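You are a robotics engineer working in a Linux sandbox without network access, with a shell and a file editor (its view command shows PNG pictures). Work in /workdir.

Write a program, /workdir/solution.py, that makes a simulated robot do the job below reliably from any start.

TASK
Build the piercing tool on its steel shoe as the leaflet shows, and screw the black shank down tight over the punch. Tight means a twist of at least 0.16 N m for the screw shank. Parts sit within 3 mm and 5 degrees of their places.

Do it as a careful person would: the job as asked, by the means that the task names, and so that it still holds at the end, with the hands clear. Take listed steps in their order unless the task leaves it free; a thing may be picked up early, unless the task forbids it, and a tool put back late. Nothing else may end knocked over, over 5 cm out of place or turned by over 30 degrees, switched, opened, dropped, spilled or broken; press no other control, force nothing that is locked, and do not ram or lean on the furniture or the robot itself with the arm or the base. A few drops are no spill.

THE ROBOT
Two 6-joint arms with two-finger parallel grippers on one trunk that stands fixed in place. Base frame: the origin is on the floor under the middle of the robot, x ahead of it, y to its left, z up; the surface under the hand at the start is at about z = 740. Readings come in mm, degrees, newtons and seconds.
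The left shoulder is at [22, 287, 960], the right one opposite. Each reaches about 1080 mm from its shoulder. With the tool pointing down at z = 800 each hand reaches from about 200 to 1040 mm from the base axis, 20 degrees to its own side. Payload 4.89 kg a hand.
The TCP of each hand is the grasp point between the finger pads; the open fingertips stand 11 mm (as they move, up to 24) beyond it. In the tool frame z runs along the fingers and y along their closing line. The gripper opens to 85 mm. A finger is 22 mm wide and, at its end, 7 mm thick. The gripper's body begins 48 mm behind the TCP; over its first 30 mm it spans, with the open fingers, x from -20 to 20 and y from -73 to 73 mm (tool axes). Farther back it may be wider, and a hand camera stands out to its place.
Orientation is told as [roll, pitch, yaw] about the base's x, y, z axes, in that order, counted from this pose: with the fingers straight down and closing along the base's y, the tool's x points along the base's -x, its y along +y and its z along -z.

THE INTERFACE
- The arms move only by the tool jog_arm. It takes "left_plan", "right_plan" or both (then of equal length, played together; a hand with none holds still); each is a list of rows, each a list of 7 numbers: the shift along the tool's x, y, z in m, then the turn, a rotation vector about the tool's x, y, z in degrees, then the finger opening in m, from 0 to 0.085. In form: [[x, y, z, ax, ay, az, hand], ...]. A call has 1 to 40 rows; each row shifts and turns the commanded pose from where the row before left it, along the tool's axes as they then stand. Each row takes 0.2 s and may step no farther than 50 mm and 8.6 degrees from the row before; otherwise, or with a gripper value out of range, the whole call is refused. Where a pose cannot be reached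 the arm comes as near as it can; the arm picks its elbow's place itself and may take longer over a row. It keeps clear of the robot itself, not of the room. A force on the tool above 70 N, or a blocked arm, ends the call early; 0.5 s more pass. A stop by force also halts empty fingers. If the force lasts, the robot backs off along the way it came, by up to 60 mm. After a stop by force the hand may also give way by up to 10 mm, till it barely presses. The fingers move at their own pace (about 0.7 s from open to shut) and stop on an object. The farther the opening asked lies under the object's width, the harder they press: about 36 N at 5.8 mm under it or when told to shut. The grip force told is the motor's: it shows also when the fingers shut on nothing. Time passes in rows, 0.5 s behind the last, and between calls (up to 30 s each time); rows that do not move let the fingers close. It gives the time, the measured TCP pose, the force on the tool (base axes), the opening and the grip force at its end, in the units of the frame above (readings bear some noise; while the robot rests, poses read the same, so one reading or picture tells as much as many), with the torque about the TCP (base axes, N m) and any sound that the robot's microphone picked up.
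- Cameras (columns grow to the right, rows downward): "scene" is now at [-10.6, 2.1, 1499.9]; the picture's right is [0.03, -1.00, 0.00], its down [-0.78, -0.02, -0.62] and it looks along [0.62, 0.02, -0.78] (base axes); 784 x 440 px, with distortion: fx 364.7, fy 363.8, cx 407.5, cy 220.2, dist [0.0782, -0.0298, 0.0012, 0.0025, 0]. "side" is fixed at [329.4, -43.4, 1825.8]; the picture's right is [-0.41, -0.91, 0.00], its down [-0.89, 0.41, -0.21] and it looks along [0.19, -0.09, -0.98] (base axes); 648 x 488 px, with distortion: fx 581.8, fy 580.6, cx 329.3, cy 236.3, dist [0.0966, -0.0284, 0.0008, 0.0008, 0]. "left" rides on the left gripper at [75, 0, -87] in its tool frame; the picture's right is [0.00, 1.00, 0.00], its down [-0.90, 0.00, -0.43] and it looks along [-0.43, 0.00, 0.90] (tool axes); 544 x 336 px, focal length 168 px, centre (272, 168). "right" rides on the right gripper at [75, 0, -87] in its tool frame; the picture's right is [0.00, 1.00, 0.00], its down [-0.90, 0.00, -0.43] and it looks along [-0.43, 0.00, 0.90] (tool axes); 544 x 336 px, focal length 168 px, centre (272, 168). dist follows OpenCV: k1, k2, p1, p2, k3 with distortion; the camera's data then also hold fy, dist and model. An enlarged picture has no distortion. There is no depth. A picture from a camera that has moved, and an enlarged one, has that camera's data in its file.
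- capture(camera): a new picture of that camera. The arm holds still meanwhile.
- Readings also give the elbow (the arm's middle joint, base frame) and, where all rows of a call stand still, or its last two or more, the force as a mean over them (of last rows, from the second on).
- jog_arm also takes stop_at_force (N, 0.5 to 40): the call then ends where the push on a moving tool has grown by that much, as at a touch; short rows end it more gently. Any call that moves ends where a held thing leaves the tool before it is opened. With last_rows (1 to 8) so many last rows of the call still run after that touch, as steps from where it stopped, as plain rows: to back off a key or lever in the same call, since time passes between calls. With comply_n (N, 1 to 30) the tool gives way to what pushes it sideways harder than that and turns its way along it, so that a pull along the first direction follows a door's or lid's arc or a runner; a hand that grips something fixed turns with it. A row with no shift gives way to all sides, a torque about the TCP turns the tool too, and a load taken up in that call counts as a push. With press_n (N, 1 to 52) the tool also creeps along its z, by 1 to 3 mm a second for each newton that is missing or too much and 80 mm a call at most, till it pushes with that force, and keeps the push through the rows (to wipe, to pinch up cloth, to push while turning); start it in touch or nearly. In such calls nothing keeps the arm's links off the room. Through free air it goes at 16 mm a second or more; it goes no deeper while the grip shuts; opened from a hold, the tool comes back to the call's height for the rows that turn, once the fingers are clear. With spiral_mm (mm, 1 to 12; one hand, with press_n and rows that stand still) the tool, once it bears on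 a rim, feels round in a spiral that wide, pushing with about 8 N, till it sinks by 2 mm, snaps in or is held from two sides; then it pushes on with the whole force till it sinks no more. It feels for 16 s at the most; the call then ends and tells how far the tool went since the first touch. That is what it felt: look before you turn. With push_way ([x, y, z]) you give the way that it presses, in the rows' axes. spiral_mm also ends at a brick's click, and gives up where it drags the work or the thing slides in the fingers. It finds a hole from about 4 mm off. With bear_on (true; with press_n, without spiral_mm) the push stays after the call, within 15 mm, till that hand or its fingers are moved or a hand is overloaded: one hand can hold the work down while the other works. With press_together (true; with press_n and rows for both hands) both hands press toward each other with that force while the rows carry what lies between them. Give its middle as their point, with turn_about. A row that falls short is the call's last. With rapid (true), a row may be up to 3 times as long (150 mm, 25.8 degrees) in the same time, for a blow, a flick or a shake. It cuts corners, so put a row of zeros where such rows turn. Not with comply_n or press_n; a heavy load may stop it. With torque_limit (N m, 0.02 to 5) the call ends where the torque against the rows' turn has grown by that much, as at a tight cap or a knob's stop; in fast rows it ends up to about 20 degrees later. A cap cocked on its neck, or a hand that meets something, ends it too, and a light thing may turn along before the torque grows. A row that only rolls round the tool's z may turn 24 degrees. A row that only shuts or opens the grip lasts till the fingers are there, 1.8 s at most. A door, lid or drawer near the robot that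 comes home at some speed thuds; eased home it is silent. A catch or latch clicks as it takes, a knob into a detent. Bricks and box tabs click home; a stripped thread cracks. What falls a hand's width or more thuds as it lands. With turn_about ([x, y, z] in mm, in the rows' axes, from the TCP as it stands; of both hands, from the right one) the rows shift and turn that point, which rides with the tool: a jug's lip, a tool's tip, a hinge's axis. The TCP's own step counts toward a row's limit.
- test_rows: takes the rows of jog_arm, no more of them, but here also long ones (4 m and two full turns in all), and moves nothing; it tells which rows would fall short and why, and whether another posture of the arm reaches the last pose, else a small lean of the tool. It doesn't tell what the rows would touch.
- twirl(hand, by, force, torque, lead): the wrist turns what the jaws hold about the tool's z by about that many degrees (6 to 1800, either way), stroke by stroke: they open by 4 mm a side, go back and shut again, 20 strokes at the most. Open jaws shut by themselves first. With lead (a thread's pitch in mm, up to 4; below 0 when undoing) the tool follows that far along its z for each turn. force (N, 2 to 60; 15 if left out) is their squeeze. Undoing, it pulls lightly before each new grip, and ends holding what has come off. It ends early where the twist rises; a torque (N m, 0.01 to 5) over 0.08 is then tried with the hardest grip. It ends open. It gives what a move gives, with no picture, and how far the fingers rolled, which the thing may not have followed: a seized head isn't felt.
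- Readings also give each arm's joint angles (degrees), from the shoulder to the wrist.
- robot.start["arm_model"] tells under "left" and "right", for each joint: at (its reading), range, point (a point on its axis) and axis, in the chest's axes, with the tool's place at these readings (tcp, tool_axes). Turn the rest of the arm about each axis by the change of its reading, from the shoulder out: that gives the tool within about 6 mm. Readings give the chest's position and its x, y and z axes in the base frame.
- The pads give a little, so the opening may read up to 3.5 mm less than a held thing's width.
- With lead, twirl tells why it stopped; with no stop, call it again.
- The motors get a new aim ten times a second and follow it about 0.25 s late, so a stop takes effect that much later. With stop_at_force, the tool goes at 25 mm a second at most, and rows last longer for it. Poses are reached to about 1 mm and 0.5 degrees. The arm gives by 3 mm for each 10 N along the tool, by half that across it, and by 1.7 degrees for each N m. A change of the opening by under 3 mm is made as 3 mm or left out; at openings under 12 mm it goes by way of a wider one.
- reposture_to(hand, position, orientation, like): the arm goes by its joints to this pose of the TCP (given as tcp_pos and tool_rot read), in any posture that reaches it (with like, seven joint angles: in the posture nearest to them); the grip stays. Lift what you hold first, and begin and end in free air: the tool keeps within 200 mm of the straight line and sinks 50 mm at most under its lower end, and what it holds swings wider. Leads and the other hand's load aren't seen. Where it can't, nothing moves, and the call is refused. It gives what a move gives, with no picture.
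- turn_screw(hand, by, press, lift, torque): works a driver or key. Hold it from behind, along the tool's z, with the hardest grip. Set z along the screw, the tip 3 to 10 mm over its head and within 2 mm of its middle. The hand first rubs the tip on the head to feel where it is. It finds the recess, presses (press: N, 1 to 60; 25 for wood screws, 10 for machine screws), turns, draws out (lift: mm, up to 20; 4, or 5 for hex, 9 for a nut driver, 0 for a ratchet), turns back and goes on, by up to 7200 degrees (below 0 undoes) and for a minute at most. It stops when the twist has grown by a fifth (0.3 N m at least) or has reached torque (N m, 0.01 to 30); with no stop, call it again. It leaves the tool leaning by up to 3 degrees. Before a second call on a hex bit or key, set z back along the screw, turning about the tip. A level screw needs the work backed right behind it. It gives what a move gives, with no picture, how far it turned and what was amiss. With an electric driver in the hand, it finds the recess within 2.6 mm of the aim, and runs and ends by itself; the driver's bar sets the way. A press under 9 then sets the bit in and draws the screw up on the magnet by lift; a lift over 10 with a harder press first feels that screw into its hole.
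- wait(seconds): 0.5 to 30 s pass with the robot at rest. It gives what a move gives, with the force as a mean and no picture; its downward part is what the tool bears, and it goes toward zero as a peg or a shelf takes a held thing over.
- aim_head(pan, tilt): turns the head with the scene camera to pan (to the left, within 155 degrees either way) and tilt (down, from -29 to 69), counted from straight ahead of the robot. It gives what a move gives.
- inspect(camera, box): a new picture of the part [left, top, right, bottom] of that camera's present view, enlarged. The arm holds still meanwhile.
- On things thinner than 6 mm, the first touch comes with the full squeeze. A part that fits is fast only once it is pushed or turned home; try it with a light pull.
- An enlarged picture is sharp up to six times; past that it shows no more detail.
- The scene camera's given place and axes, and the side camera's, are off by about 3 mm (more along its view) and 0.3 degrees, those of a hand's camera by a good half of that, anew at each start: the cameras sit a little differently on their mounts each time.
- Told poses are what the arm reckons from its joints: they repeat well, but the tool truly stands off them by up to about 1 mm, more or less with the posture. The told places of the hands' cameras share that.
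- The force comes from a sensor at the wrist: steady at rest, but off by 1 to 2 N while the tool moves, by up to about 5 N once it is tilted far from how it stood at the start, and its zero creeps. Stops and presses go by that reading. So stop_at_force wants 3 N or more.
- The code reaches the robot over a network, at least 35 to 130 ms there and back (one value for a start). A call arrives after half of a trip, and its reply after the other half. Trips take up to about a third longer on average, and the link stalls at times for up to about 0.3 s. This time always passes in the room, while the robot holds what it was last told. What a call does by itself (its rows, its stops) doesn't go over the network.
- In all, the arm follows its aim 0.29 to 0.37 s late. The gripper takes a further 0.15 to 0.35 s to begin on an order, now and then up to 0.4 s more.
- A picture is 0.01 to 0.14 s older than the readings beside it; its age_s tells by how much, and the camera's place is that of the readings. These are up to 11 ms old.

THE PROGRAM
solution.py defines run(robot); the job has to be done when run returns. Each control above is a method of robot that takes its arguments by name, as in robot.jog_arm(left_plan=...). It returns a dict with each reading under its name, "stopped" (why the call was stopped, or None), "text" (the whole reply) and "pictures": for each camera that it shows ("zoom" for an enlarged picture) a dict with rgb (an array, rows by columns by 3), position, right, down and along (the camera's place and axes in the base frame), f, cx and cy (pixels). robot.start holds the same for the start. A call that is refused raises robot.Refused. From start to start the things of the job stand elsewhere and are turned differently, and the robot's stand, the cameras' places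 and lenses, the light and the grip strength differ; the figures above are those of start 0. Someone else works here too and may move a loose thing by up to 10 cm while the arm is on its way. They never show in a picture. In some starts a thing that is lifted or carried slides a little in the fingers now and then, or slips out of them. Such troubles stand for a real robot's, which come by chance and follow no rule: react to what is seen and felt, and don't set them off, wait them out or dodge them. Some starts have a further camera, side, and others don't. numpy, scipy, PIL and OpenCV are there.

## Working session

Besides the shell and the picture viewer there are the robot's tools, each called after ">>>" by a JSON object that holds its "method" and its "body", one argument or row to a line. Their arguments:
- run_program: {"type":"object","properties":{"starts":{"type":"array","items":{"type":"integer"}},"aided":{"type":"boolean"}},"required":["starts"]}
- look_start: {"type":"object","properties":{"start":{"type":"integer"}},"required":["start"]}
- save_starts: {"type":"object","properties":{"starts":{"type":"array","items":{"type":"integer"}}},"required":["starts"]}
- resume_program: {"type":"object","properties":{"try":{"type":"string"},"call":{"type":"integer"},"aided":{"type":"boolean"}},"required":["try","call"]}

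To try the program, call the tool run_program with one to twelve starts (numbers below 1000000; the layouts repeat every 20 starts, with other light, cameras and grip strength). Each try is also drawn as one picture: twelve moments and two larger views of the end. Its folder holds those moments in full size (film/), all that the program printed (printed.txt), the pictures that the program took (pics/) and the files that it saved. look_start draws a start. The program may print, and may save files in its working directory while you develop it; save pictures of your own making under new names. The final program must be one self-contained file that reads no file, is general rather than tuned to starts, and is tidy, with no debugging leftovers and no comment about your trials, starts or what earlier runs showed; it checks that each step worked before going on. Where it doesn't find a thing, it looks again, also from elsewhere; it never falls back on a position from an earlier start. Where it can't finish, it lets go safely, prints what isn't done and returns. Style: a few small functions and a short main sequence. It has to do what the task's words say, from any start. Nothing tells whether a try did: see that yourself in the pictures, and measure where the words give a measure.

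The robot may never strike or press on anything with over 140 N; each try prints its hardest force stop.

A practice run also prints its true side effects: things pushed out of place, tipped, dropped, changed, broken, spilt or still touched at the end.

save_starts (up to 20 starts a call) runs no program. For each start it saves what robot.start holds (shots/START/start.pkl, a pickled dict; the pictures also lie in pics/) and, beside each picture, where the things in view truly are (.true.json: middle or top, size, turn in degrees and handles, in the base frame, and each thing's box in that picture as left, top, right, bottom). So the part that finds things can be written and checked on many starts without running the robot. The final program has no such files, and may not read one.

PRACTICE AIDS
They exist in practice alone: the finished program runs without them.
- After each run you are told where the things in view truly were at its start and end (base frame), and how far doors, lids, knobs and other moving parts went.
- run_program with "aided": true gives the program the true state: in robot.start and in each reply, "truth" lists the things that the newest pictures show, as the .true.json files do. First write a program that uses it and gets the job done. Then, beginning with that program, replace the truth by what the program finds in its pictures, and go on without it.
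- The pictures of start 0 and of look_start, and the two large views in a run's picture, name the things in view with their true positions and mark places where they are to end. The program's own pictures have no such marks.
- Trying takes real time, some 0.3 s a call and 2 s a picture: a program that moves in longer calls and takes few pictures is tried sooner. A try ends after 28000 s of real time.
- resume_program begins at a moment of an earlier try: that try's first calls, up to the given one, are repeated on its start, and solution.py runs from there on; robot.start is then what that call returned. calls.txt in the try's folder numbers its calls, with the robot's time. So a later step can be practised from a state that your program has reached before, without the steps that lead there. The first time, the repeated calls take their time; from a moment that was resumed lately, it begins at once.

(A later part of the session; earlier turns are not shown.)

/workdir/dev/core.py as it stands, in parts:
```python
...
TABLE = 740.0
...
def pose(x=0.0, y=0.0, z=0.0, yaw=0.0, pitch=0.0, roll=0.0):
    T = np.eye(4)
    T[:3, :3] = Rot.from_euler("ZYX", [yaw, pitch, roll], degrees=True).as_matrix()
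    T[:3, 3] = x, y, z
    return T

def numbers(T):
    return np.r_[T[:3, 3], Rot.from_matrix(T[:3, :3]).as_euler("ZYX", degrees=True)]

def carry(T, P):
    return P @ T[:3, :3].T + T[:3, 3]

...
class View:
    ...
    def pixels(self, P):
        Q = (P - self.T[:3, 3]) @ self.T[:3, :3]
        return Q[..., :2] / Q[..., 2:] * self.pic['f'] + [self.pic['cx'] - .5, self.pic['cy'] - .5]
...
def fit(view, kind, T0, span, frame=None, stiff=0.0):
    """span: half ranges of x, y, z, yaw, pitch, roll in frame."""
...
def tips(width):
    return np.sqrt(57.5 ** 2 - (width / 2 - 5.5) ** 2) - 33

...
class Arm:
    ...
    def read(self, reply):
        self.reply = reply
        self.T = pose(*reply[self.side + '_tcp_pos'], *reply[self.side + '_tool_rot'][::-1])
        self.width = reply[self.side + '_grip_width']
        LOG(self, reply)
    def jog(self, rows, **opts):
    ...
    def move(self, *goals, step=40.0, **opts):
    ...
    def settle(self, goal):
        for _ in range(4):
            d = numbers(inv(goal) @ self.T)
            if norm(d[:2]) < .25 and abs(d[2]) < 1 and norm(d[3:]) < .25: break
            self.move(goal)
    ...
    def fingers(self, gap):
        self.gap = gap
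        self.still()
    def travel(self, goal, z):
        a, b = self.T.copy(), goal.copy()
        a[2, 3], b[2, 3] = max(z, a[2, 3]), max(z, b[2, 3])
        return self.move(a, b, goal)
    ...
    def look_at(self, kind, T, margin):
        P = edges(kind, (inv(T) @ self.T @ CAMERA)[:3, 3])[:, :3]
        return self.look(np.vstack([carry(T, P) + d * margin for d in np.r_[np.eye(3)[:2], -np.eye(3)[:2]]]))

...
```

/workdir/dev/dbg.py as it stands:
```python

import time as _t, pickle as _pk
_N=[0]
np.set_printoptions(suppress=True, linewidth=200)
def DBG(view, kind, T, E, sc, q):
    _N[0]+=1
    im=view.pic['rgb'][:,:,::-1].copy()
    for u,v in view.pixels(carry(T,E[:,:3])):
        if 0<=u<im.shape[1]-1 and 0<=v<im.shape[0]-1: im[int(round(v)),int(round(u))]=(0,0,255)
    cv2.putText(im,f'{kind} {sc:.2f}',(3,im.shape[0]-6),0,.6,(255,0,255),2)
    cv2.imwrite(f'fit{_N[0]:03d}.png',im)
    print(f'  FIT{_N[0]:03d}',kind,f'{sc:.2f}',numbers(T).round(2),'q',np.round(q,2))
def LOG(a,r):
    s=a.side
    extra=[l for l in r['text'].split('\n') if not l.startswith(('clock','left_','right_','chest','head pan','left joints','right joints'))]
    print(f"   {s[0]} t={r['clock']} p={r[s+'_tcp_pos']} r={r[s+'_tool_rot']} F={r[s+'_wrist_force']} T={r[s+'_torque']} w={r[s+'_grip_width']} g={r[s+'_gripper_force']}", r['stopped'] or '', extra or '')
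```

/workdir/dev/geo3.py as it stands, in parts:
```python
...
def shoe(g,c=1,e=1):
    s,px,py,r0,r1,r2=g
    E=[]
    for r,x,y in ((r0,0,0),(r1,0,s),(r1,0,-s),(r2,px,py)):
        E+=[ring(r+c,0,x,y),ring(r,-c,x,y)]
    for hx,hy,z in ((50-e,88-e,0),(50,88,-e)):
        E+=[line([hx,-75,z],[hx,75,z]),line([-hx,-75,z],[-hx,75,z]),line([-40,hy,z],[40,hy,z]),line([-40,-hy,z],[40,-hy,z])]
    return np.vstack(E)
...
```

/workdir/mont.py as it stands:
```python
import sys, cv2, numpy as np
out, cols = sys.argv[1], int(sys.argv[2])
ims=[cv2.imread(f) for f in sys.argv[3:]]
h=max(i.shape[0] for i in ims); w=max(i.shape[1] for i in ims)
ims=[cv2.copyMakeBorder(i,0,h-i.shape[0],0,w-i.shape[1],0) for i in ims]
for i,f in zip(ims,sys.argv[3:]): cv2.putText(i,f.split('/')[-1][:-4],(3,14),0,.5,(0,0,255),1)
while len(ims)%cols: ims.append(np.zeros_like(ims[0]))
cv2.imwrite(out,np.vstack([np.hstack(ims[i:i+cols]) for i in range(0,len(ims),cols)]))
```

View /workdir/pics/a.png

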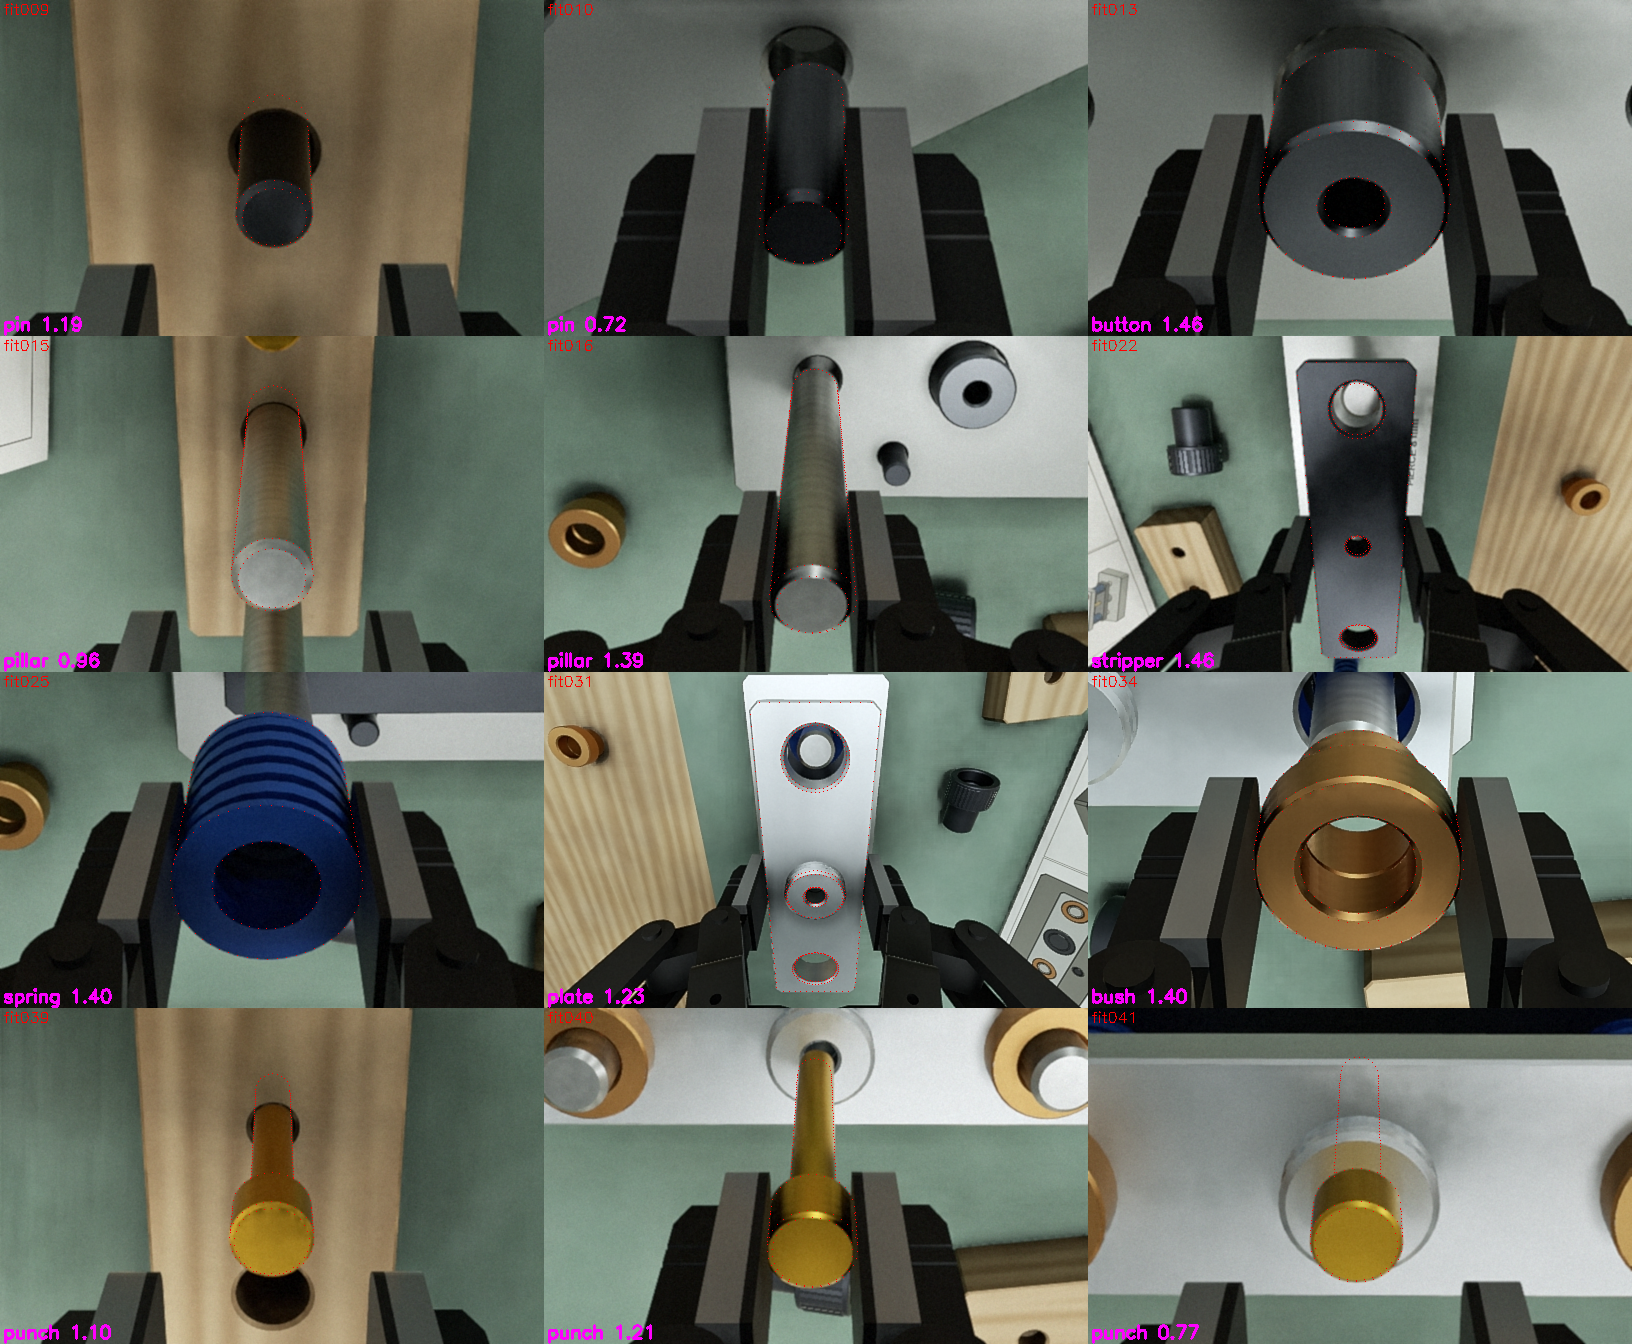

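```bash
cd /workdir; tail -3 runs/005_start0/calls.txt; cat > dev/exp2.py <<'E'

def wrap(a,m=180): return (a+m)%(2*m)-m
def lying(x,y,yaw): return pose(x,y,TABLE+17,yaw,102.1)@pose(z=-24)
def run(robot):
    L,R=Arm(robot,'left'),Arm(robot,'right')
    R.fix=pose(0.75,0.48,-2.22,0.07/3,-0.2/3,-0.5/3); R.shoe=pose(584.65,-74.22,740,-.08)
    a=R
    def find(T,yaw):
        c=carry(T,[0,0,24]); a.gap=52
        a.travel(pose(c[0],c[1],835,yaw),930)
        T,sc=fit(a.look_at('shank',T,12),'shank',T,(8,8,0,10,0,0),frame=pose(*c))
        return T
    def grab(T,H):
        a.move(H@pose(z=35)); a.move(H,step=4,stop_at_force=8); a.fingers(0)
        held=inv(a.T)@T; print('held',numbers(held).round(1))
        return held
    def truth():
        r=robot.capture(camera='scene')
        print([ (t['name'],t['centre'],t['yaw'],t['tilt'],t['foot_top_z']) for t in r.get('truth',[]) if 'shank' in t['name']])
    T=find(lying(711,-82,-90),-90)
    yaw=np.degrees(np.arctan2(T[1,2],T[0,2]))
    c=carry(T,[0,0,13])
    held=grab(T,pose(c[0],c[1],TABLE+8+tips(36),yaw))
    G=lying(420,-130,90)
    a.travel(pose(z=8)@G@inv(held),930)
    a.move(pose(z=-3)@G@inv(held),step=1.5,stop_at_force=4)
    a.fingers(52); a.move(a.T@pose(z=50)); truth()
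    T=find(G,-90)
    yaw=np.degrees(np.arctan2(T[1,2],T[0,2]))
    H=pose(*carry(T,[0,0,16]),wrap(yaw+180),-38)@pose(z=tips(36)-10)
    a.move(H@pose(z=60)); truth()
    held=grab(T,H)
    a.move(pose(z=40)@a.T,step=10)
    fit(a.look_at('shank',a.T@held,8),'shank',a.T@held,(3,1,3,0,3,0),frame=a.T@pose(z=-15),stiff=.01)
    G=pose(420,-130,TABLE,yaw)
    print(robot.test_rows(right_plan=[[0,0,0,0,0,0,0]])['text'])
    a.move(pose(z=50)@G@inv(held)); print(a.reply['text']); 
    a.move(pose(z=8)@G@inv(held),step=10);truth()
    a.move(pose(z=-3)@G@inv(held),step=1.5,stop_at_force=4); print('bottom',numbers(a.T@held).round(1)); truth()
    a.fingers(52); a.move(a.T@pose(z=50),step=10); a.move(pose(z=60)@a.T); truth()
    a.move(pose(420,-130,TABLE+48+50,0))
    T,sc=fit(a.look_at('shank',G,10),'shank',G,(8,8,0,0,0,0))
    held=grab(T,pose(T[0,3],T[1,3],TABLE+8+tips(36)))
    n=numbers(held); held=pose(n[0],0,n[2],0,n[4])
    G=a.shoe@pose(z=837-TABLE)
    a.travel(pose(z=26)@G@inv(held),930)
    fit(a.look_at('shank',a.T@held,8),'shank',a.T@held,(3,1,3,0,3,0),frame=a.T@pose(z=-15),stiff=.01)
    a.settle(pose(z=26)@G@inv(held))
    a.move(G@inv(held),step=1.5,stop_at_force=5); print('bottom',numbers(a.T@held).round(1)); truth()
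    for i in range(4):
        a.read(robot.twirl(hand='right',by=900,force=15,torque=.25,lead=2))
        print('bottom',numbers(a.T@held).round(1)); truth()
        if 'twist' in a.reply['text']: break
    a.gap=52; a.move(pose(z=50)@a.T,step=10)
    fit(a.look_at('shank',G,8),'shank',G,(3,3,5,0,0,0)); truth()
E
cat dev/core.py dev/dbg.py dev/exp2.py > solution.py
```

```text
241 425.9 s inspect
242 431.3 s jog_arm
243 431.3 s inspect
```

>>> {"method": "resume_program", "body": {
  "try": "runs/005_start0",
  "call": 242,
  "aided": true
}}

```text
start 0: the program ran to its end; ended at 601 s after 49 calls; force stops 0; side effects: none; picture: runs/006_start0/film.png
truly, at the start (base frame, mm): die button middle [465.0, -86.0, 752.0], turned -80.0 degrees; stop pin middle [741.0, 13.0, 775.0], turned -83.0 degrees; stripper plate middle [507.0, 335.0, 746.0], turned -97.0 degrees; guide pillar middle [726.0, 138.0, 802.0], turned -83.0 degrees; die spring middle [602.0, 197.0, 756.0], turned -112.0 degrees; guide bush middle [400.0, -35.0, 751.0], turned 1.0 degrees; guide pillar middle [731.0, 96.0, 802.0], turned -83.0 degrees; die spring middle [518.0, 84.0, 756.0], turned 59.0 degrees; guide bush middle [658.0, -228.0, 751.0], turned 11.0 degrees; punch plate middle [513.0, -390.0, 751.0], turned -51.0 degrees; piercing punch middle [736.0, 54.0, 783.0], turned -83.0 degrees; screw shank middle [711.0, -82.0, 757.0], turned -90.0 degrees; barrel nut middle [625.0, -535.0, 768.0], turned -90.0 degrees; stripper spring middle [535.0, -545.0, 752.0], turned -90.0 degrees; pillar block middle [733.0, 75.0, 755.0], turned -83.0 degrees; leaflet middle [895.0, -90.0, 873.0], turned -91.0 degrees
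truly, at the end (base frame, mm): die button middle [585.0, -75.0, 767.0], turned -81.0 degrees; stop pin middle [616.0, -101.0, 766.0], turned 150.0 degrees; stripper plate middle [585.0, -75.0, 785.0], turned -89.0 degrees; guide pillar middle [585.0, -20.0, 802.0], turned -179.0 degrees; die spring middle [584.0, -19.0, 807.0], turned -110.0 degrees; guide bush middle [584.0, -20.0, 835.0], turned -2.0 degrees; guide pillar middle [585.0, -130.0, 802.0], turned 180.0 degrees; die spring middle [585.0, -130.0, 807.0], turned 61.0 degrees; guide bush middle [584.0, -130.0, 835.0], turned 10.0 degrees; punch plate middle [584.0, -75.0, 834.0], turned -91.0 degrees; piercing punch middle [584.0, -74.0, 820.0], turned 179.0 degrees; screw shank middle [584.0, -75.0, 861.0], turned -98.0 degrees; die shoe middle [585.0, -75.0, 753.0], turned -90.0 degrees; pillar block middle [733.0, 75.0, 755.0], turned -83.0 degrees; core pin middle [515.0, 639.0, 779.0], turned -90.0 degrees; leaflet middle [895.0, -90.0, 873.0], turned -91.0 degrees
=490.6 p=[419.3, -130.2, 806.3] r=[-0.1, 0.1, -0.1] F=[1.1, -0.9, 0.7] T=[0.14, 0.18, 0.02] w=52.5 g=0.1  
   r t=493.2 p=[419.0, -128.3, 770.8] r=[-0.1, 0.1, 0.4] F=[0.0, -0.9, 1.0] T=[0.15, 0.02, 0.02] w=52.5 g=0.1  
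   r t=494.5 p=[419.0, -128.6, 771.0] r=[0.3, 0.1, 0.4] F=[0.1, -0.8, 0.8] T=[0.04, 0.04, 0.01] w=35.9 g=35.0  
held [  0.4  -1.3 -31.   87.5   0.3  -0.1]
   r t=497.4 p=[584.3, -75.0, 893.3] r=[-0.2, -0.3, 0.0] F=[-0.2, -0.7, -1.3] T=[0.11, -0.03, 0.02] w=35.9 g=35.4  
  FIT005 shank 1.14 [584.2  -74.75 863.32  -0.     0.12  -0.2 ] q [-0.58  0.35  1.02  0.12]
   r t=498.8 p=[584.0, -73.9, 894.2] r=[-0.2, -0.3, 0.0] F=[-0.1, -0.9, -1.8] T=[0.14, -0.02, 0.01] w=35.9 g=36.0  
   r t=499.8 p=[584.1, -73.9, 893.9] r=[0.3, -0.3, -0.6] F=[0.5, -1.2, -2.0] T=[0.2, 0.06, 0.01] w=35.9 g=36.4  
   r t=500.9 p=[584.1, -73.8, 894.1] r=[-0.2, -0.3, 0.0] F=[0.9, -0.8, -1.8] T=[0.14, 0.13, 0.0] w=35.9 g=35.4  
   r t=501.9 p=[584.3, -74.8, 894.7] r=[0.3, -0.3, 0.0] F=[1.0, -1.1, -1.7] T=[0.18, 0.15, 0.02] w=35.9 g=35.7  
   r t=505.8 p=[584.3, -75.2, 874.4] r=[-0.1, -0.2, 0.0] F=[0.5, -0.9, -2.3] T=[0.19, 0.08, 0.01] w=35.9 g=35.7 stopped in row 16 (right hand): the force on the tool changed by as much as was asked; the commanded pose now lies on the row's line, as far along as the tool got ["stopped in row 16 (right hand): the force on the tool changed by as much as was asked; the commanded pose now lies on the row's line, as far along as the tool got"]
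bottom [584.8 -75.3 843.4  -0.    0.1  -0.1]
[('screw shank', [584.0, -75.0, 867.0], -101.0, 0, [843.0, 891.0])]
   r t=570.9 p=[585.1, -74.2, 870.1] r=[-1.1, -0.2, 0.1] F=[0.5, -0.2, -0.2] T=[0.04, 0.04, 0.01] w=54.4 g=0.1  ['fingers rolled: 900.0', 'strokes: 7']
bottom [585.6 -74.8 839.1   0.1   0.1  -1.1]
[('screw shank', [585.0, -75.0, 862.0], 80.0, 0, [838.0, 886.0])]
   r t=598.5 p=[584.9, -73.3, 870.0] r=[-0.6, 0.4, 47.1] F=[0.4, -0.1, 0.1] T=[0.01, 0.07, 0.01] w=54.4 g=0.1 the twist at the wrist rose to the torque asked for ['fingers rolled: 183.0', 'strokes: 4', 'stopped: the twist at the wrist rose to the torque asked for']
bottom [585.2 -73.4 839.   47.1   0.7  -0.6]
[('screw shank', [584.0, -75.0, 861.0], -98.0, 0, [837.0, 885.0])]
   r t=600.6 p=[584.5, -73.4, 919.7] r=[-0.6, 0.4, 47.1] F=[-0.2, -0.6, -0.7] T=[0.1, -0.03, 0.01] w=51.7 g=0.1  
  FIT006 shank 1.23 [583.48 -73.99 838.83  -0.08   0.     0.  ] q [-1.17  0.23  1.83]
[('screw shank', [584.0, -75.0, 861.0], -98.0, 0, [837.0, 885.0])]
```

```bash
cd /workdir; d=runs/006_start0; cut -c1-170 $d/printed.txt | head -72; ls $d/pics; python3 mont.py pics/a.png 3 $(ls $d/pics/*scene.png | tail -9 | head -5) $d/fit00{1,3,5,6}.png
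```

```text
   l t=431.3 p=[400.5, 549.2, 1031.0] r=[0.1, 0.2, 0.2] F=[0.1, -0.2, -0.2] T=[0.02, 0.01, -0.03] w=26.5 g=0.0  
   r t=431.3 p=[399.3, -550.5, 1028.8] r=[0.3, 0.0, 0.2] F=[0.4, -0.5, -0.3] T=[0.08, 0.05, -0.02] w=42.0 g=0.1  
   r t=436.4 p=[710.8, -82.0, 835.0] r=[-0.1, -0.2, -89.9] F=[0.4, -0.9, 0.6] T=[0.15, 0.06, 0.02] w=52.1 g=0.0  
  FIT001 shank 1.15 [710.62 -58.38 762.03  89.62  77.9  180.  ] q [-0.54  0.15 -0.38]
   r t=437.7 p=[710.7, -71.6, 806.0] r=[-0.1, 0.3, -90.4] F=[0.5, -1.4, 0.2] T=[0.21, 0.07, 0.02] w=52.1 g=0.0  
   r t=440.3 p=[710.9, -71.0, 771.7] r=[-0.1, -0.1, -90.4] F=[0.6, -0.5, 0.3] T=[0.09, 0.11, 0.02] w=52.1 g=0.1  
   r t=442.2 p=[710.7, -71.0, 771.7] r=[0.4, -0.1, -90.4] F=[1.2, -0.1, 0.8] T=[0.14, 0.07, 0.05] w=35.7 g=36.0  
held [ -12.6   -0.2   -9.6 -178.1   77.8 -178.1]
   r t=449.9 p=[420.1, -141.4, 780.2] r=[0.8, -0.1, 89.9] F=[0.7, -0.7, -1.3] T=[0.1, 0.11, 0.0] w=35.7 g=36.1  
   r t=452.2 p=[420.0, -140.7, 771.8] r=[0.4, 0.0, 89.8] F=[-0.3, -0.9, -1.7] T=[0.13, -0.03, 0.0] w=35.7 g=35.9 stopped in row 9 (right hand): the force on the tool chan
   r t=453.7 p=[419.9, -140.7, 771.6] r=[0.4, 0.0, 89.8] F=[-0.1, -0.7, 0.8] T=[0.1, 0.0, 0.01] w=52.5 g=0.1  
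   r t=454.9 p=[420.2, -140.8, 821.5] r=[0.3, 0.0, 89.8] F=[0.1, -1.2, -0.1] T=[0.18, 0.01, 0.0] w=52.5 g=0.0  
[('screw shank', [417.0, -130.0, 757.0], 124.0, 102, [732.0, 782.0])]
   r t=462.2 p=[419.8, -129.9, 834.9] r=[0.0, 0.0, -89.9] F=[0.1, -1.2, 0.2] T=[0.19, 0.03, 0.0] w=52.5 g=0.0  
  FIT002 shank 0.89 [ 415.97 -152.58  762.03  -92.11   77.9  -180.  ] q [-3.17  0.87 -2.11]
   r t=464.6 p=[418.2, -92.2, 817.3] r=[0.0, -37.8, -92.0] F=[-0.1, 1.4, 0.8] T=[-0.04, -0.04, 0.0] w=52.5 g=0.0  
[('screw shank', [417.0, -130.0, 757.0], 124.0, 102, [732.0, 782.0])]
   r t=465.7 p=[417.4, -107.1, 795.5] r=[0.1, -38.3, -92.6] F=[-0.2, 2.6, 1.3] T=[-0.14, -0.03, 0.03] w=52.5 g=0.1  
   r t=468.4 p=[416.6, -128.6, 769.8] r=[-0.1, -38.0, -92.1] F=[0.7, 1.9, 0.8] T=[-0.09, 0.05, -0.06] w=52.5 g=0.1  
   r t=470.3 p=[416.5, -128.6, 769.8] r=[-0.1, -38.0, -92.1] F=[0.4, 1.5, 0.9] T=[-0.1, 0.06, -0.07] w=35.9 g=35.8  
held [ 14.1   0.4 -20.9 179.8  64.1  -0.2]
   r t=472.1 p=[416.8, -129.2, 809.3] r=[-0.1, -38.0, -92.1] F=[0.6, 1.3, -2.5] T=[-0.12, 0.02, -0.07] w=35.9 g=35.9  
  FIT003 shank 1.16 [ 416.49 -152.89  801.09  -92.11   77.86  180.  ] q [-0.51  0.21 -0.17 -0.04]
every row is in reach
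   r t=476.5 p=[419.8, -142.0, 811.9] r=[-0.1, 64.3, -91.7] F=[1.2, -2.9, -5.3] T=[0.58, 0.13, 0.25] w=35.9 g=36.2  
clock: 476.5
left_tcp_pos: [400.6, 549.5, 1030.8]
left_tool_rot: [0.1, 0.2, 0.2]
left_wrist_force: [0.5, 0.7, 0.1]
left_torque: [-0.1, 0.07, -0.02]
left_grip_width: 26.5
left_gripper_force: 0.1
left_joint angles: [-42.3, -19.6, 0.0, 122.5, 102.8, 90.2, -42.1]
left_elbow: [-41.0, 319.1, 1360.2]
right_tcp_pos: [419.8, -142.0, 811.9]
right_tool_rot: [-0.1, 64.3, -91.7]
right_wrist_force: [1.2, -2.9, -5.3]
right_torque: [0.58, 0.13, 0.25]
right_grip_width: 35.9
right_gripper_force: 36.2
right_joint angles: [-12.3, 26.2, 0.0, 146.2, 151.3, 27.7, 66.5]
right_elbow: [245.0, -453.1, 1341.1]
right joints allow a turn about the tool's z of: [100.0, -240.0]
chest position: [-0.1, 0.2, 960.0]
chest axes: [[1.0, 0.0, 0.0], [0.0, 1.0, 0.0], [0.0, 0.0, 1.0]]
head pan, tilt: [1.6, 51.7]
   r t=478.3 p=[419.1, -142.5, 770.2] r=[-0.1, 64.2, -92.2] F=[0.8, -2.8, -4.2] T=[0.43, 0.08, 0.23] w=35.9 g=35.6  
[('screw shank', [419.0, -130.0, 772.0], -100.0, 1, [747.0, 796.0])]
   r t=480.5 p=[418.7, -142.5, 762.9] r=[0.1, 64.3, -92.0] F=[1.4, -2.6, -2.8] T=[0.55, 0.08, 0.26] w=35.9 g=35.6 stopped in row 8 (right hand): the force on the tool cha
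bottom [ 419.6 -129.8  741.1   87.8   -0.2   -0.1]
[('screw shank', [419.0, -130.0, 764.0], -100.0, 1, [740.0, 789.0])]
   r t=481.9 p=[418.7, -142.5, 762.9] r=[0.1, 64.3, -92.0] F=[1.1, -2.4, -2.4] T=[0.47, 0.11, 0.24] w=52.5 g=0.1  
   r t=483.7 p=[416.9, -187.6, 784.8] r=[0.1, 64.3, -92.0] F=[1.4, -2.8, -2.9] T=[0.55, 0.13, 0.26] w=52.5 g=0.1  
   r t=485.0 p=[417.1, -187.4, 845.0] r=[0.1, 64.1, -92.2] F=[1.7, -2.3, -2.9] T=[0.53, 0.14, 0.29] w=52.5 g=0.0  
[('screw shank', [419.0, -130.0, 764.0], -100.0, 0, [740.0, 788.0])]
   r t=489.3 p=[420.3, -130.2, 837.7] r=[-0.1, 0.0, -0.1] F=[0.7, -0.4, 0.2] T=[0.09, 0.07, 0.0] w=52.5 g=0.1  
  FIT004 shank 1.16 [ 419.31 -129.71  740.     87.89    0.      0.  ] q [0.26 0.7 ]
   r t=490.6 p=[419.3, -130.2, 806.3] r=[-0.1, 0.1, -0.1] F=[1.1, -0.9, 0.7] T=[0.14, 0.18, 0.02] w=52.5 g=0.1  
   r t=493.2 p=[419.0, -128.3, 770.8] r=[-0.1, 0.1, 0.4] F=[0.0, -0.9, 1.0] T=[0.15, 0.02, 0.02] w=52.5 g=0.1  
   r t=494.5 p=[419.0, -128.6, 771.0] r=[0.3, 0.1, 0.4] F=[0.1, -0.8, 0.8] T=[0.04, 0.04, 0.01] w=35.9 g=35.0  
held [  0.4  -1.3 -31.   87.5   0.3  -0.1]
   r t=497.4 p=[584.3, -75.0, 893.3] r=[-0.2, -0.3, 0.0] F=[-0.2, -0.7, -1.3] T=[0.11, -0.03, 0.02] w=35.9 g=35.4  
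  FIT005 shank 1.14 [584.2  -74.75 863.32  -0.     0.12  -0.2 ] q [-0.58  0.35  1.02  0.12]
   r t=498.8 p=[584.0, -73.9, 894.2] r=[-0.2, -0.3, 0.0] F=[-0.1, -0.9, -1.8] T=[0.14, -0.02, 0.01] w=35.9 g=36.0  
   r t=499.8 p=[584.1, -73.9, 893.9] r=[0.3, -0.3, -0.6] F=[0.5, -1.2, -2.0] T=[0.2, 0.06, 0.01] w=35.9 g=36.4  
   r t=500.9 p=[584.1, -73.8, 894.1] r=[-0.2, -0.3, 0.0] F=[0.9, -0.8, -1.8] T=[0.14, 0.13, 0.0] w=35.9 g=35.4  
   r t=501.9 p=[584.3, -74.8, 894.7] r=[0.3, -0.3, 0.0] F=[1.0, -1.1, -1.7] T=[0.18, 0.15, 0.02] w=35.9 g=35.7  
   r t=505.8 p=[584.3, -75.2, 874.4] r=[-0.1, -0.2, 0.0] F=[0.5, -0.9, -2.3] T=[0.19, 0.08, 0.01] w=35.9 g=35.7 stopped in row 16 (right hand): the force on the tool chan
bottom [584.8 -75.3 843.4  -0.    0.1  -0.1]
[('screw shank', [584.0, -75.0, 867.0], -101.0, 0, [843.0, 891.0])]
   r t=570.9 p=[585.1, -74.2, 870.1] r=[-1.1, -0.2, 0.1] F=[0.5, -0.2, -0.2] T=[0.04, 0.04, 0.01] w=54.4 g=0.1  ['fingers rolled: 900.0', 'strokes: 7']
bottom [585.6 -74.8 839.1   0.1   0.1  -1.1]
283_zoom.json
283_zoom.png
292_scene.json
292_scene.png
294_zoom.json
294_zoom.png
296_scene.json
296_scene.png
301_zoom.json
301_zoom.png
305_scene.json
305_scene.png
307_scene.json
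307_scene.png
311_scene.json
311_scene.png
313_zoom.json
313_zoom.png
318_zoom.json
318_zoom.png
324_scene.json
324_scene.png
327_scene.json
327_scene.png
329_scene.json
329_scene.png
331_zoom.json
331_zoom.png
332_scene.json
332_scene.png
```

View /workdir/pics/a.png

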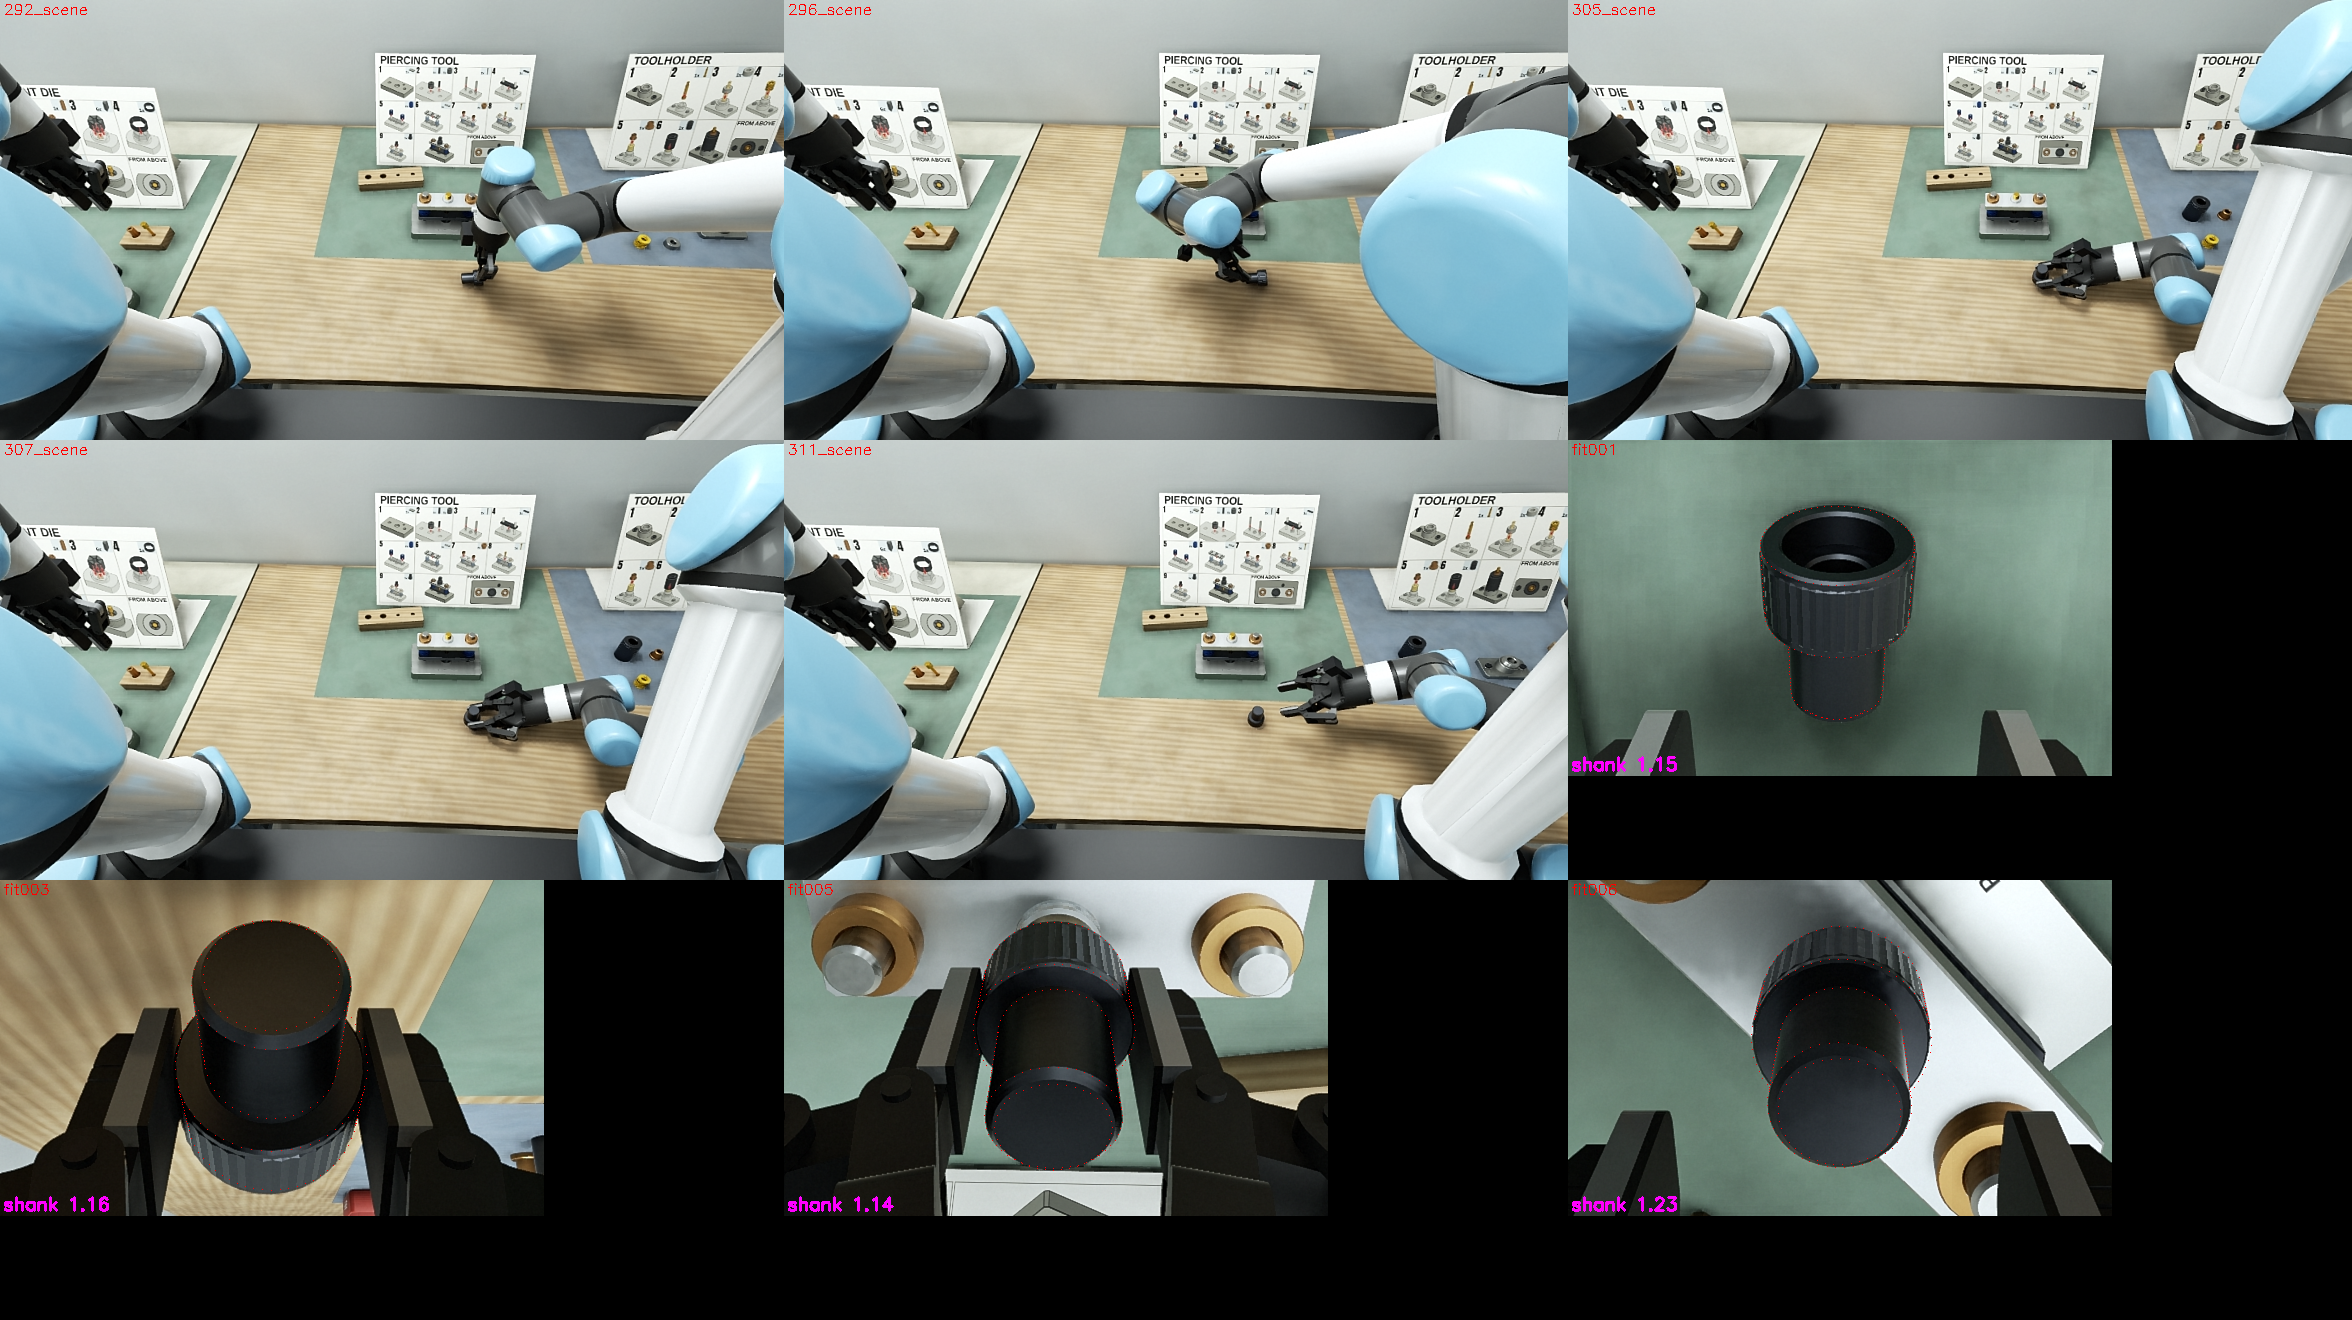

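```bash
cd /workdir; cat > dev/exp3.py <<'E'

def scene_look(robot,cam,P):
    v=View(cam); uv=v.pixels(np.array(P,float))
    h,w=cam['rgb'].shape[:2]
    box=np.r_[np.maximum(uv.min(0),0),np.minimum(uv.max(0),[w,h])]
    return robot.inspect(camera='scene',box=[int(b) for b in box])
def run(robot):
    L,R=Arm(robot,'left'),Arm(robot,'right')
    L.travel(pose(450,850,1080,30),1080); R.travel(pose(450,-850,1080,-30),1080)
    robot.aim_head(pan=0,tilt=52)
    r=robot.capture(camera='scene'); cam=r['pictures']['scene']
    truth=list(r['truth']); pics=[]
    for x0,x1 in ((270,620),(560,950)):
        for y0,y1 in ((-560,60),(-60,600)):
            r=scene_look(robot,cam,[[x,y,z] for x in (x0,x1) for y in (y0,y1) for z in (740,800)])
            pics.append(r['pictures']['zoom']); truth+=r['truth']
    hand=[]
    sx=[t['centre'] for t in truth if t['name']=='die shoe']
    sx=sx[0] if sx else [585,-75]
    for a,s in ((L,1),(R,-1)):
        a.travel(pose(sx[0]+70,sx[1]+s*220,1030),1030)
        r=robot.inspect(camera=a.side,box=[130,20,414,195]); hand.append(r['pictures']['zoom']); truth+=r['truth']
        a.travel(pose(450,s*650,1080),1030)
    _pk.dump(dict(cam=cam,pics=pics,hand=hand,truth=truth),open('survey.pkl','wb'))
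E
cat dev/core.py dev/dbg.py dev/exp3.py | sed 's/^        LOG(self, reply)//' > solution.py
```

```text
(no output)
```

>>> {"method": "run_program", "body": {
  "starts": [20,21,22],
  "aided": true
}}

```text
start 20: the program ran to its end; ended at 27 s after 14 calls; force stops 0; side effects: none; picture: runs/007_start20/film.png
truly, at the start (base frame, mm): die button middle [465.0, -86.0, 752.0], turned -80.0 degrees; stop pin middle [741.0, 13.0, 775.0], turned -83.0 degrees; stripper plate middle [507.0, 335.0, 746.0], turned -97.0 degrees; guide pillar middle [726.0, 138.0, 802.0], turned -83.0 degrees; die spring middle [602.0, 197.0, 756.0], turned -112.0 degrees; guide bush middle [400.0, -35.0, 751.0], turned 1.0 degrees; guide pillar middle [731.0, 96.0, 802.0], turned -83.0 degrees; die spring middle [518.0, 84.0, 756.0], turned 59.0 degrees; guide bush middle [658.0, -228.0, 751.0], turned 11.0 degrees; punch plate middle [513.0, -390.0, 751.0], turned -51.0 degrees; piercing punch middle [736.0, 54.0, 783.0], turned -83.0 degrees; screw shank middle [711.0, -82.0, 757.0], turned -90.0 degrees; barrel nut middle [625.0, -535.0, 768.0], turned -90.0 degrees; pillar block middle [733.0, 75.0, 755.0], turned -83.0 degrees; stripper spring middle [535.0, -545.0, 752.0], turned -90.0 degrees; stripper nose middle [625.0, -615.0, 750.0], turned -90.0 degrees
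truly, at the end (base frame, mm): die button middle [465.0, -86.0, 752.0], turned -80.0 degrees; stop pin middle [741.0, 13.0, 775.0], turned -83.0 degrees; stripper plate middle [507.0, 335.0, 746.0], turned -97.0 degrees; guide pillar middle [726.0, 138.0, 802.0], turned -83.0 degrees; die spring middle [602.0, 197.0, 756.0], turned -112.0 degrees; guide bush middle [400.0, -35.0, 751.0], turned 1.0 degrees; guide pillar middle [731.0, 96.0, 802.0], turned -83.0 degrees; die spring middle [518.0, 84.0, 756.0], turned 59.0 degrees; guide bush middle [658.0, -228.0, 751.0], turned 11.0 degrees; punch plate middle [513.0, -390.0, 751.0], turned -51.0 degrees; piercing punch middle [736.0, 54.0, 783.0], turned -83.0 degrees; screw shank middle [711.0, -82.0, 757.0], turned -90.0 degrees; core pin middle [515.0, 639.0, 779.0], turned -90.0 degrees; pin block middle [515.0, 660.0, 753.0], turned -90.0 degrees; clamp ring middle [415.0, 705.0, 748.0], turned -70.0 degrees; punch collar middle [535.0, -615.0, 747.0], turned -90.0 degrees

start 21: the program ran to its end; ended at 30 s after 14 calls; force stops 0; side effects: none; picture: runs/007_start21/film.png
truly, at the start (base frame, mm): die button middle [622.0, 172.0, 752.0], turned -162.0 degrees; stop pin middle [714.0, 18.0, 775.0], turned -84.0 degrees; stripper plate middle [358.0, 90.0, 746.0], turned -162.0 degrees; guide pillar middle [700.0, 143.0, 802.0], turned -84.0 degrees; die spring middle [530.0, 193.0, 756.0], turned 67.0 degrees; guide bush middle [691.0, -250.0, 751.0], turned 119.0 degrees; guide pillar middle [705.0, 102.0, 802.0], turned -84.0 degrees; die spring middle [560.0, 118.0, 756.0], turned 161.0 degrees; guide bush middle [383.0, -270.0, 751.0], turned -59.0 degrees;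 punch plate middle [426.0, -112.0, 751.0], turned 125.0 degrees; piercing punch middle [710.0, 60.0, 783.0], turned -84.0 degrees; screw shank middle [690.0, -144.0, 757.0], turned 155.0 degrees; die shoe middle [585.0, -125.0, 753.0], turned -90.0 degrees; pillar block middle [707.0, 81.0, 755.0], turned -84.0 degrees; leaflet middle [896.0, -199.0, 873.0], turned -91.0 degrees
truly, at the end (base frame, mm): die button middle [622.0, 172.0, 752.0], turned -162.0 degrees; stop pin middle [714.0, 18.0, 775.0], turned -84.0 degrees; stripper plate middle [358.0, 90.0, 746.0], turned -162.0 degrees; guide pillar middle [700.0, 143.0, 802.0], turned -84.0 degrees; die spring middle [530.0, 193.0, 756.0], turned 67.0 degrees; guide bush middle [691.0, -250.0, 751.0], turned 119.0 degrees; guide pillar middle [705.0, 102.0, 802.0], turned -84.0 degrees; die spring middle [560.0, 118.0, 756.0], turned 161.0 degrees; guide bush middle [383.0, -270.0, 751.0], turned -59.0 degrees; punch plate middle [426.0, -112.0, 751.0], turned 125.0 degrees; piercing punch middle [710.0, 60.0, 783.0], turned -84.0 degrees; screw shank middle [690.0, -144.0, 757.0], turned 155.0 degrees; core pin middle [515.0, 589.0, 779.0], turned -90.0 degrees; clamp ring middle [415.0, 655.0, 748.0], turned -70.0 degrees; pin block middle [515.0, 610.0, 753.0], turned -90.0 degrees; stripper spring middle [535.0, -595.0, 752.0], turned -90.0 degrees

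start 22: the program ran to its end; ended at 28 s after 14 calls; force stops 0; side effects: none; picture: runs/007_start22/film.png
truly, at the start (base frame, mm): die button middle [706.0, -178.0, 752.0], turned 15.0 degrees; stop pin middle [644.0, 183.0, 775.0], turned -102.0 degrees; stripper plate middle [453.0, 131.0, 746.0], turned 55.0 degrees; guide pillar middle [671.0, 306.0, 802.0], turned -102.0 degrees; die spring middle [498.0, 300.0, 756.0], turned 23.0 degrees; guide bush middle [455.0, -147.0, 751.0], turned -154.0 degrees; guide pillar middle [662.0, 265.0, 802.0], turned -102.0 degrees; die spring middle [556.0, 102.0, 756.0], turned 141.0 degrees; guide bush middle [575.0, -166.0, 751.0], turned 21.0 degrees; punch plate middle [680.0, -341.0, 751.0], turned -174.0 degrees; piercing punch middle [653.0, 224.0, 783.0], turned -102.0 degrees; screw shank middle [556.0, -239.0, 757.0], turned -173.0 degrees; pillar block middle [658.0, 244.0, 755.0], turned -102.0 degrees; die shoe middle [585.0, -25.0, 753.0], turned -90.0 degrees; barrel nut middle [625.0, -485.0, 768.0], turned -90.0 degrees; stripper spring middle [535.0, -495.0, 752.0], turned -90.0 degrees
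truly, at the end (base frame, mm): die button middle [706.0, -178.0, 752.0], turned 15.0 degrees; stop pin middle [644.0, 183.0, 775.0], turned -102.0 degrees; stripper plate middle [453.0, 131.0, 746.0], turned 55.0 degrees; guide pillar middle [671.0, 306.0, 802.0], turned -102.0 degrees; die spring middle [498.0, 300.0, 756.0], turned 23.0 degrees; guide bush middle [455.0, -147.0, 751.0], turned -154.0 degrees; guide pillar middle [662.0, 265.0, 802.0], turned -102.0 degrees; die spring middle [556.0, 102.0, 756.0], turned 141.0 degrees; guide bush middle [575.0, -166.0, 751.0], turned 21.0 degrees; punch plate middle [680.0, -341.0, 751.0], turned -174.0 degrees; piercing punch middle [653.0, 224.0, 783.0], turned -102.0 degrees; screw shank middle [556.0, -239.0, 757.0], turned -173.0 degrees; core pin middle [515.0, 689.0, 779.0], turned -90.0 degrees; pin block middle [515.0, 710.0, 753.0], turned -90.0 degrees; clamp ring middle [415.0, 755.0, 748.0], turned -70.0 degrees; punch collar middle [535.0, -565.0, 747.0], turned -90.0 degrees
```

```bash
cd /workdir; d=runs/007_start21; ls $d/pics | grep png; python3 mont.py pics/a.png 2 $(ls $d/pics/*.png | grep -v 000_) runs/007_start22/pics/0[0-1][1-9]_scene.png
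```

```text
000_left.png
000_right.png
000_scene.png
000_side.png
005_scene.png
006_zoom.png
007_zoom.png
008_zoom.png
009_zoom.png
012_zoom.png
016_zoom.png
```

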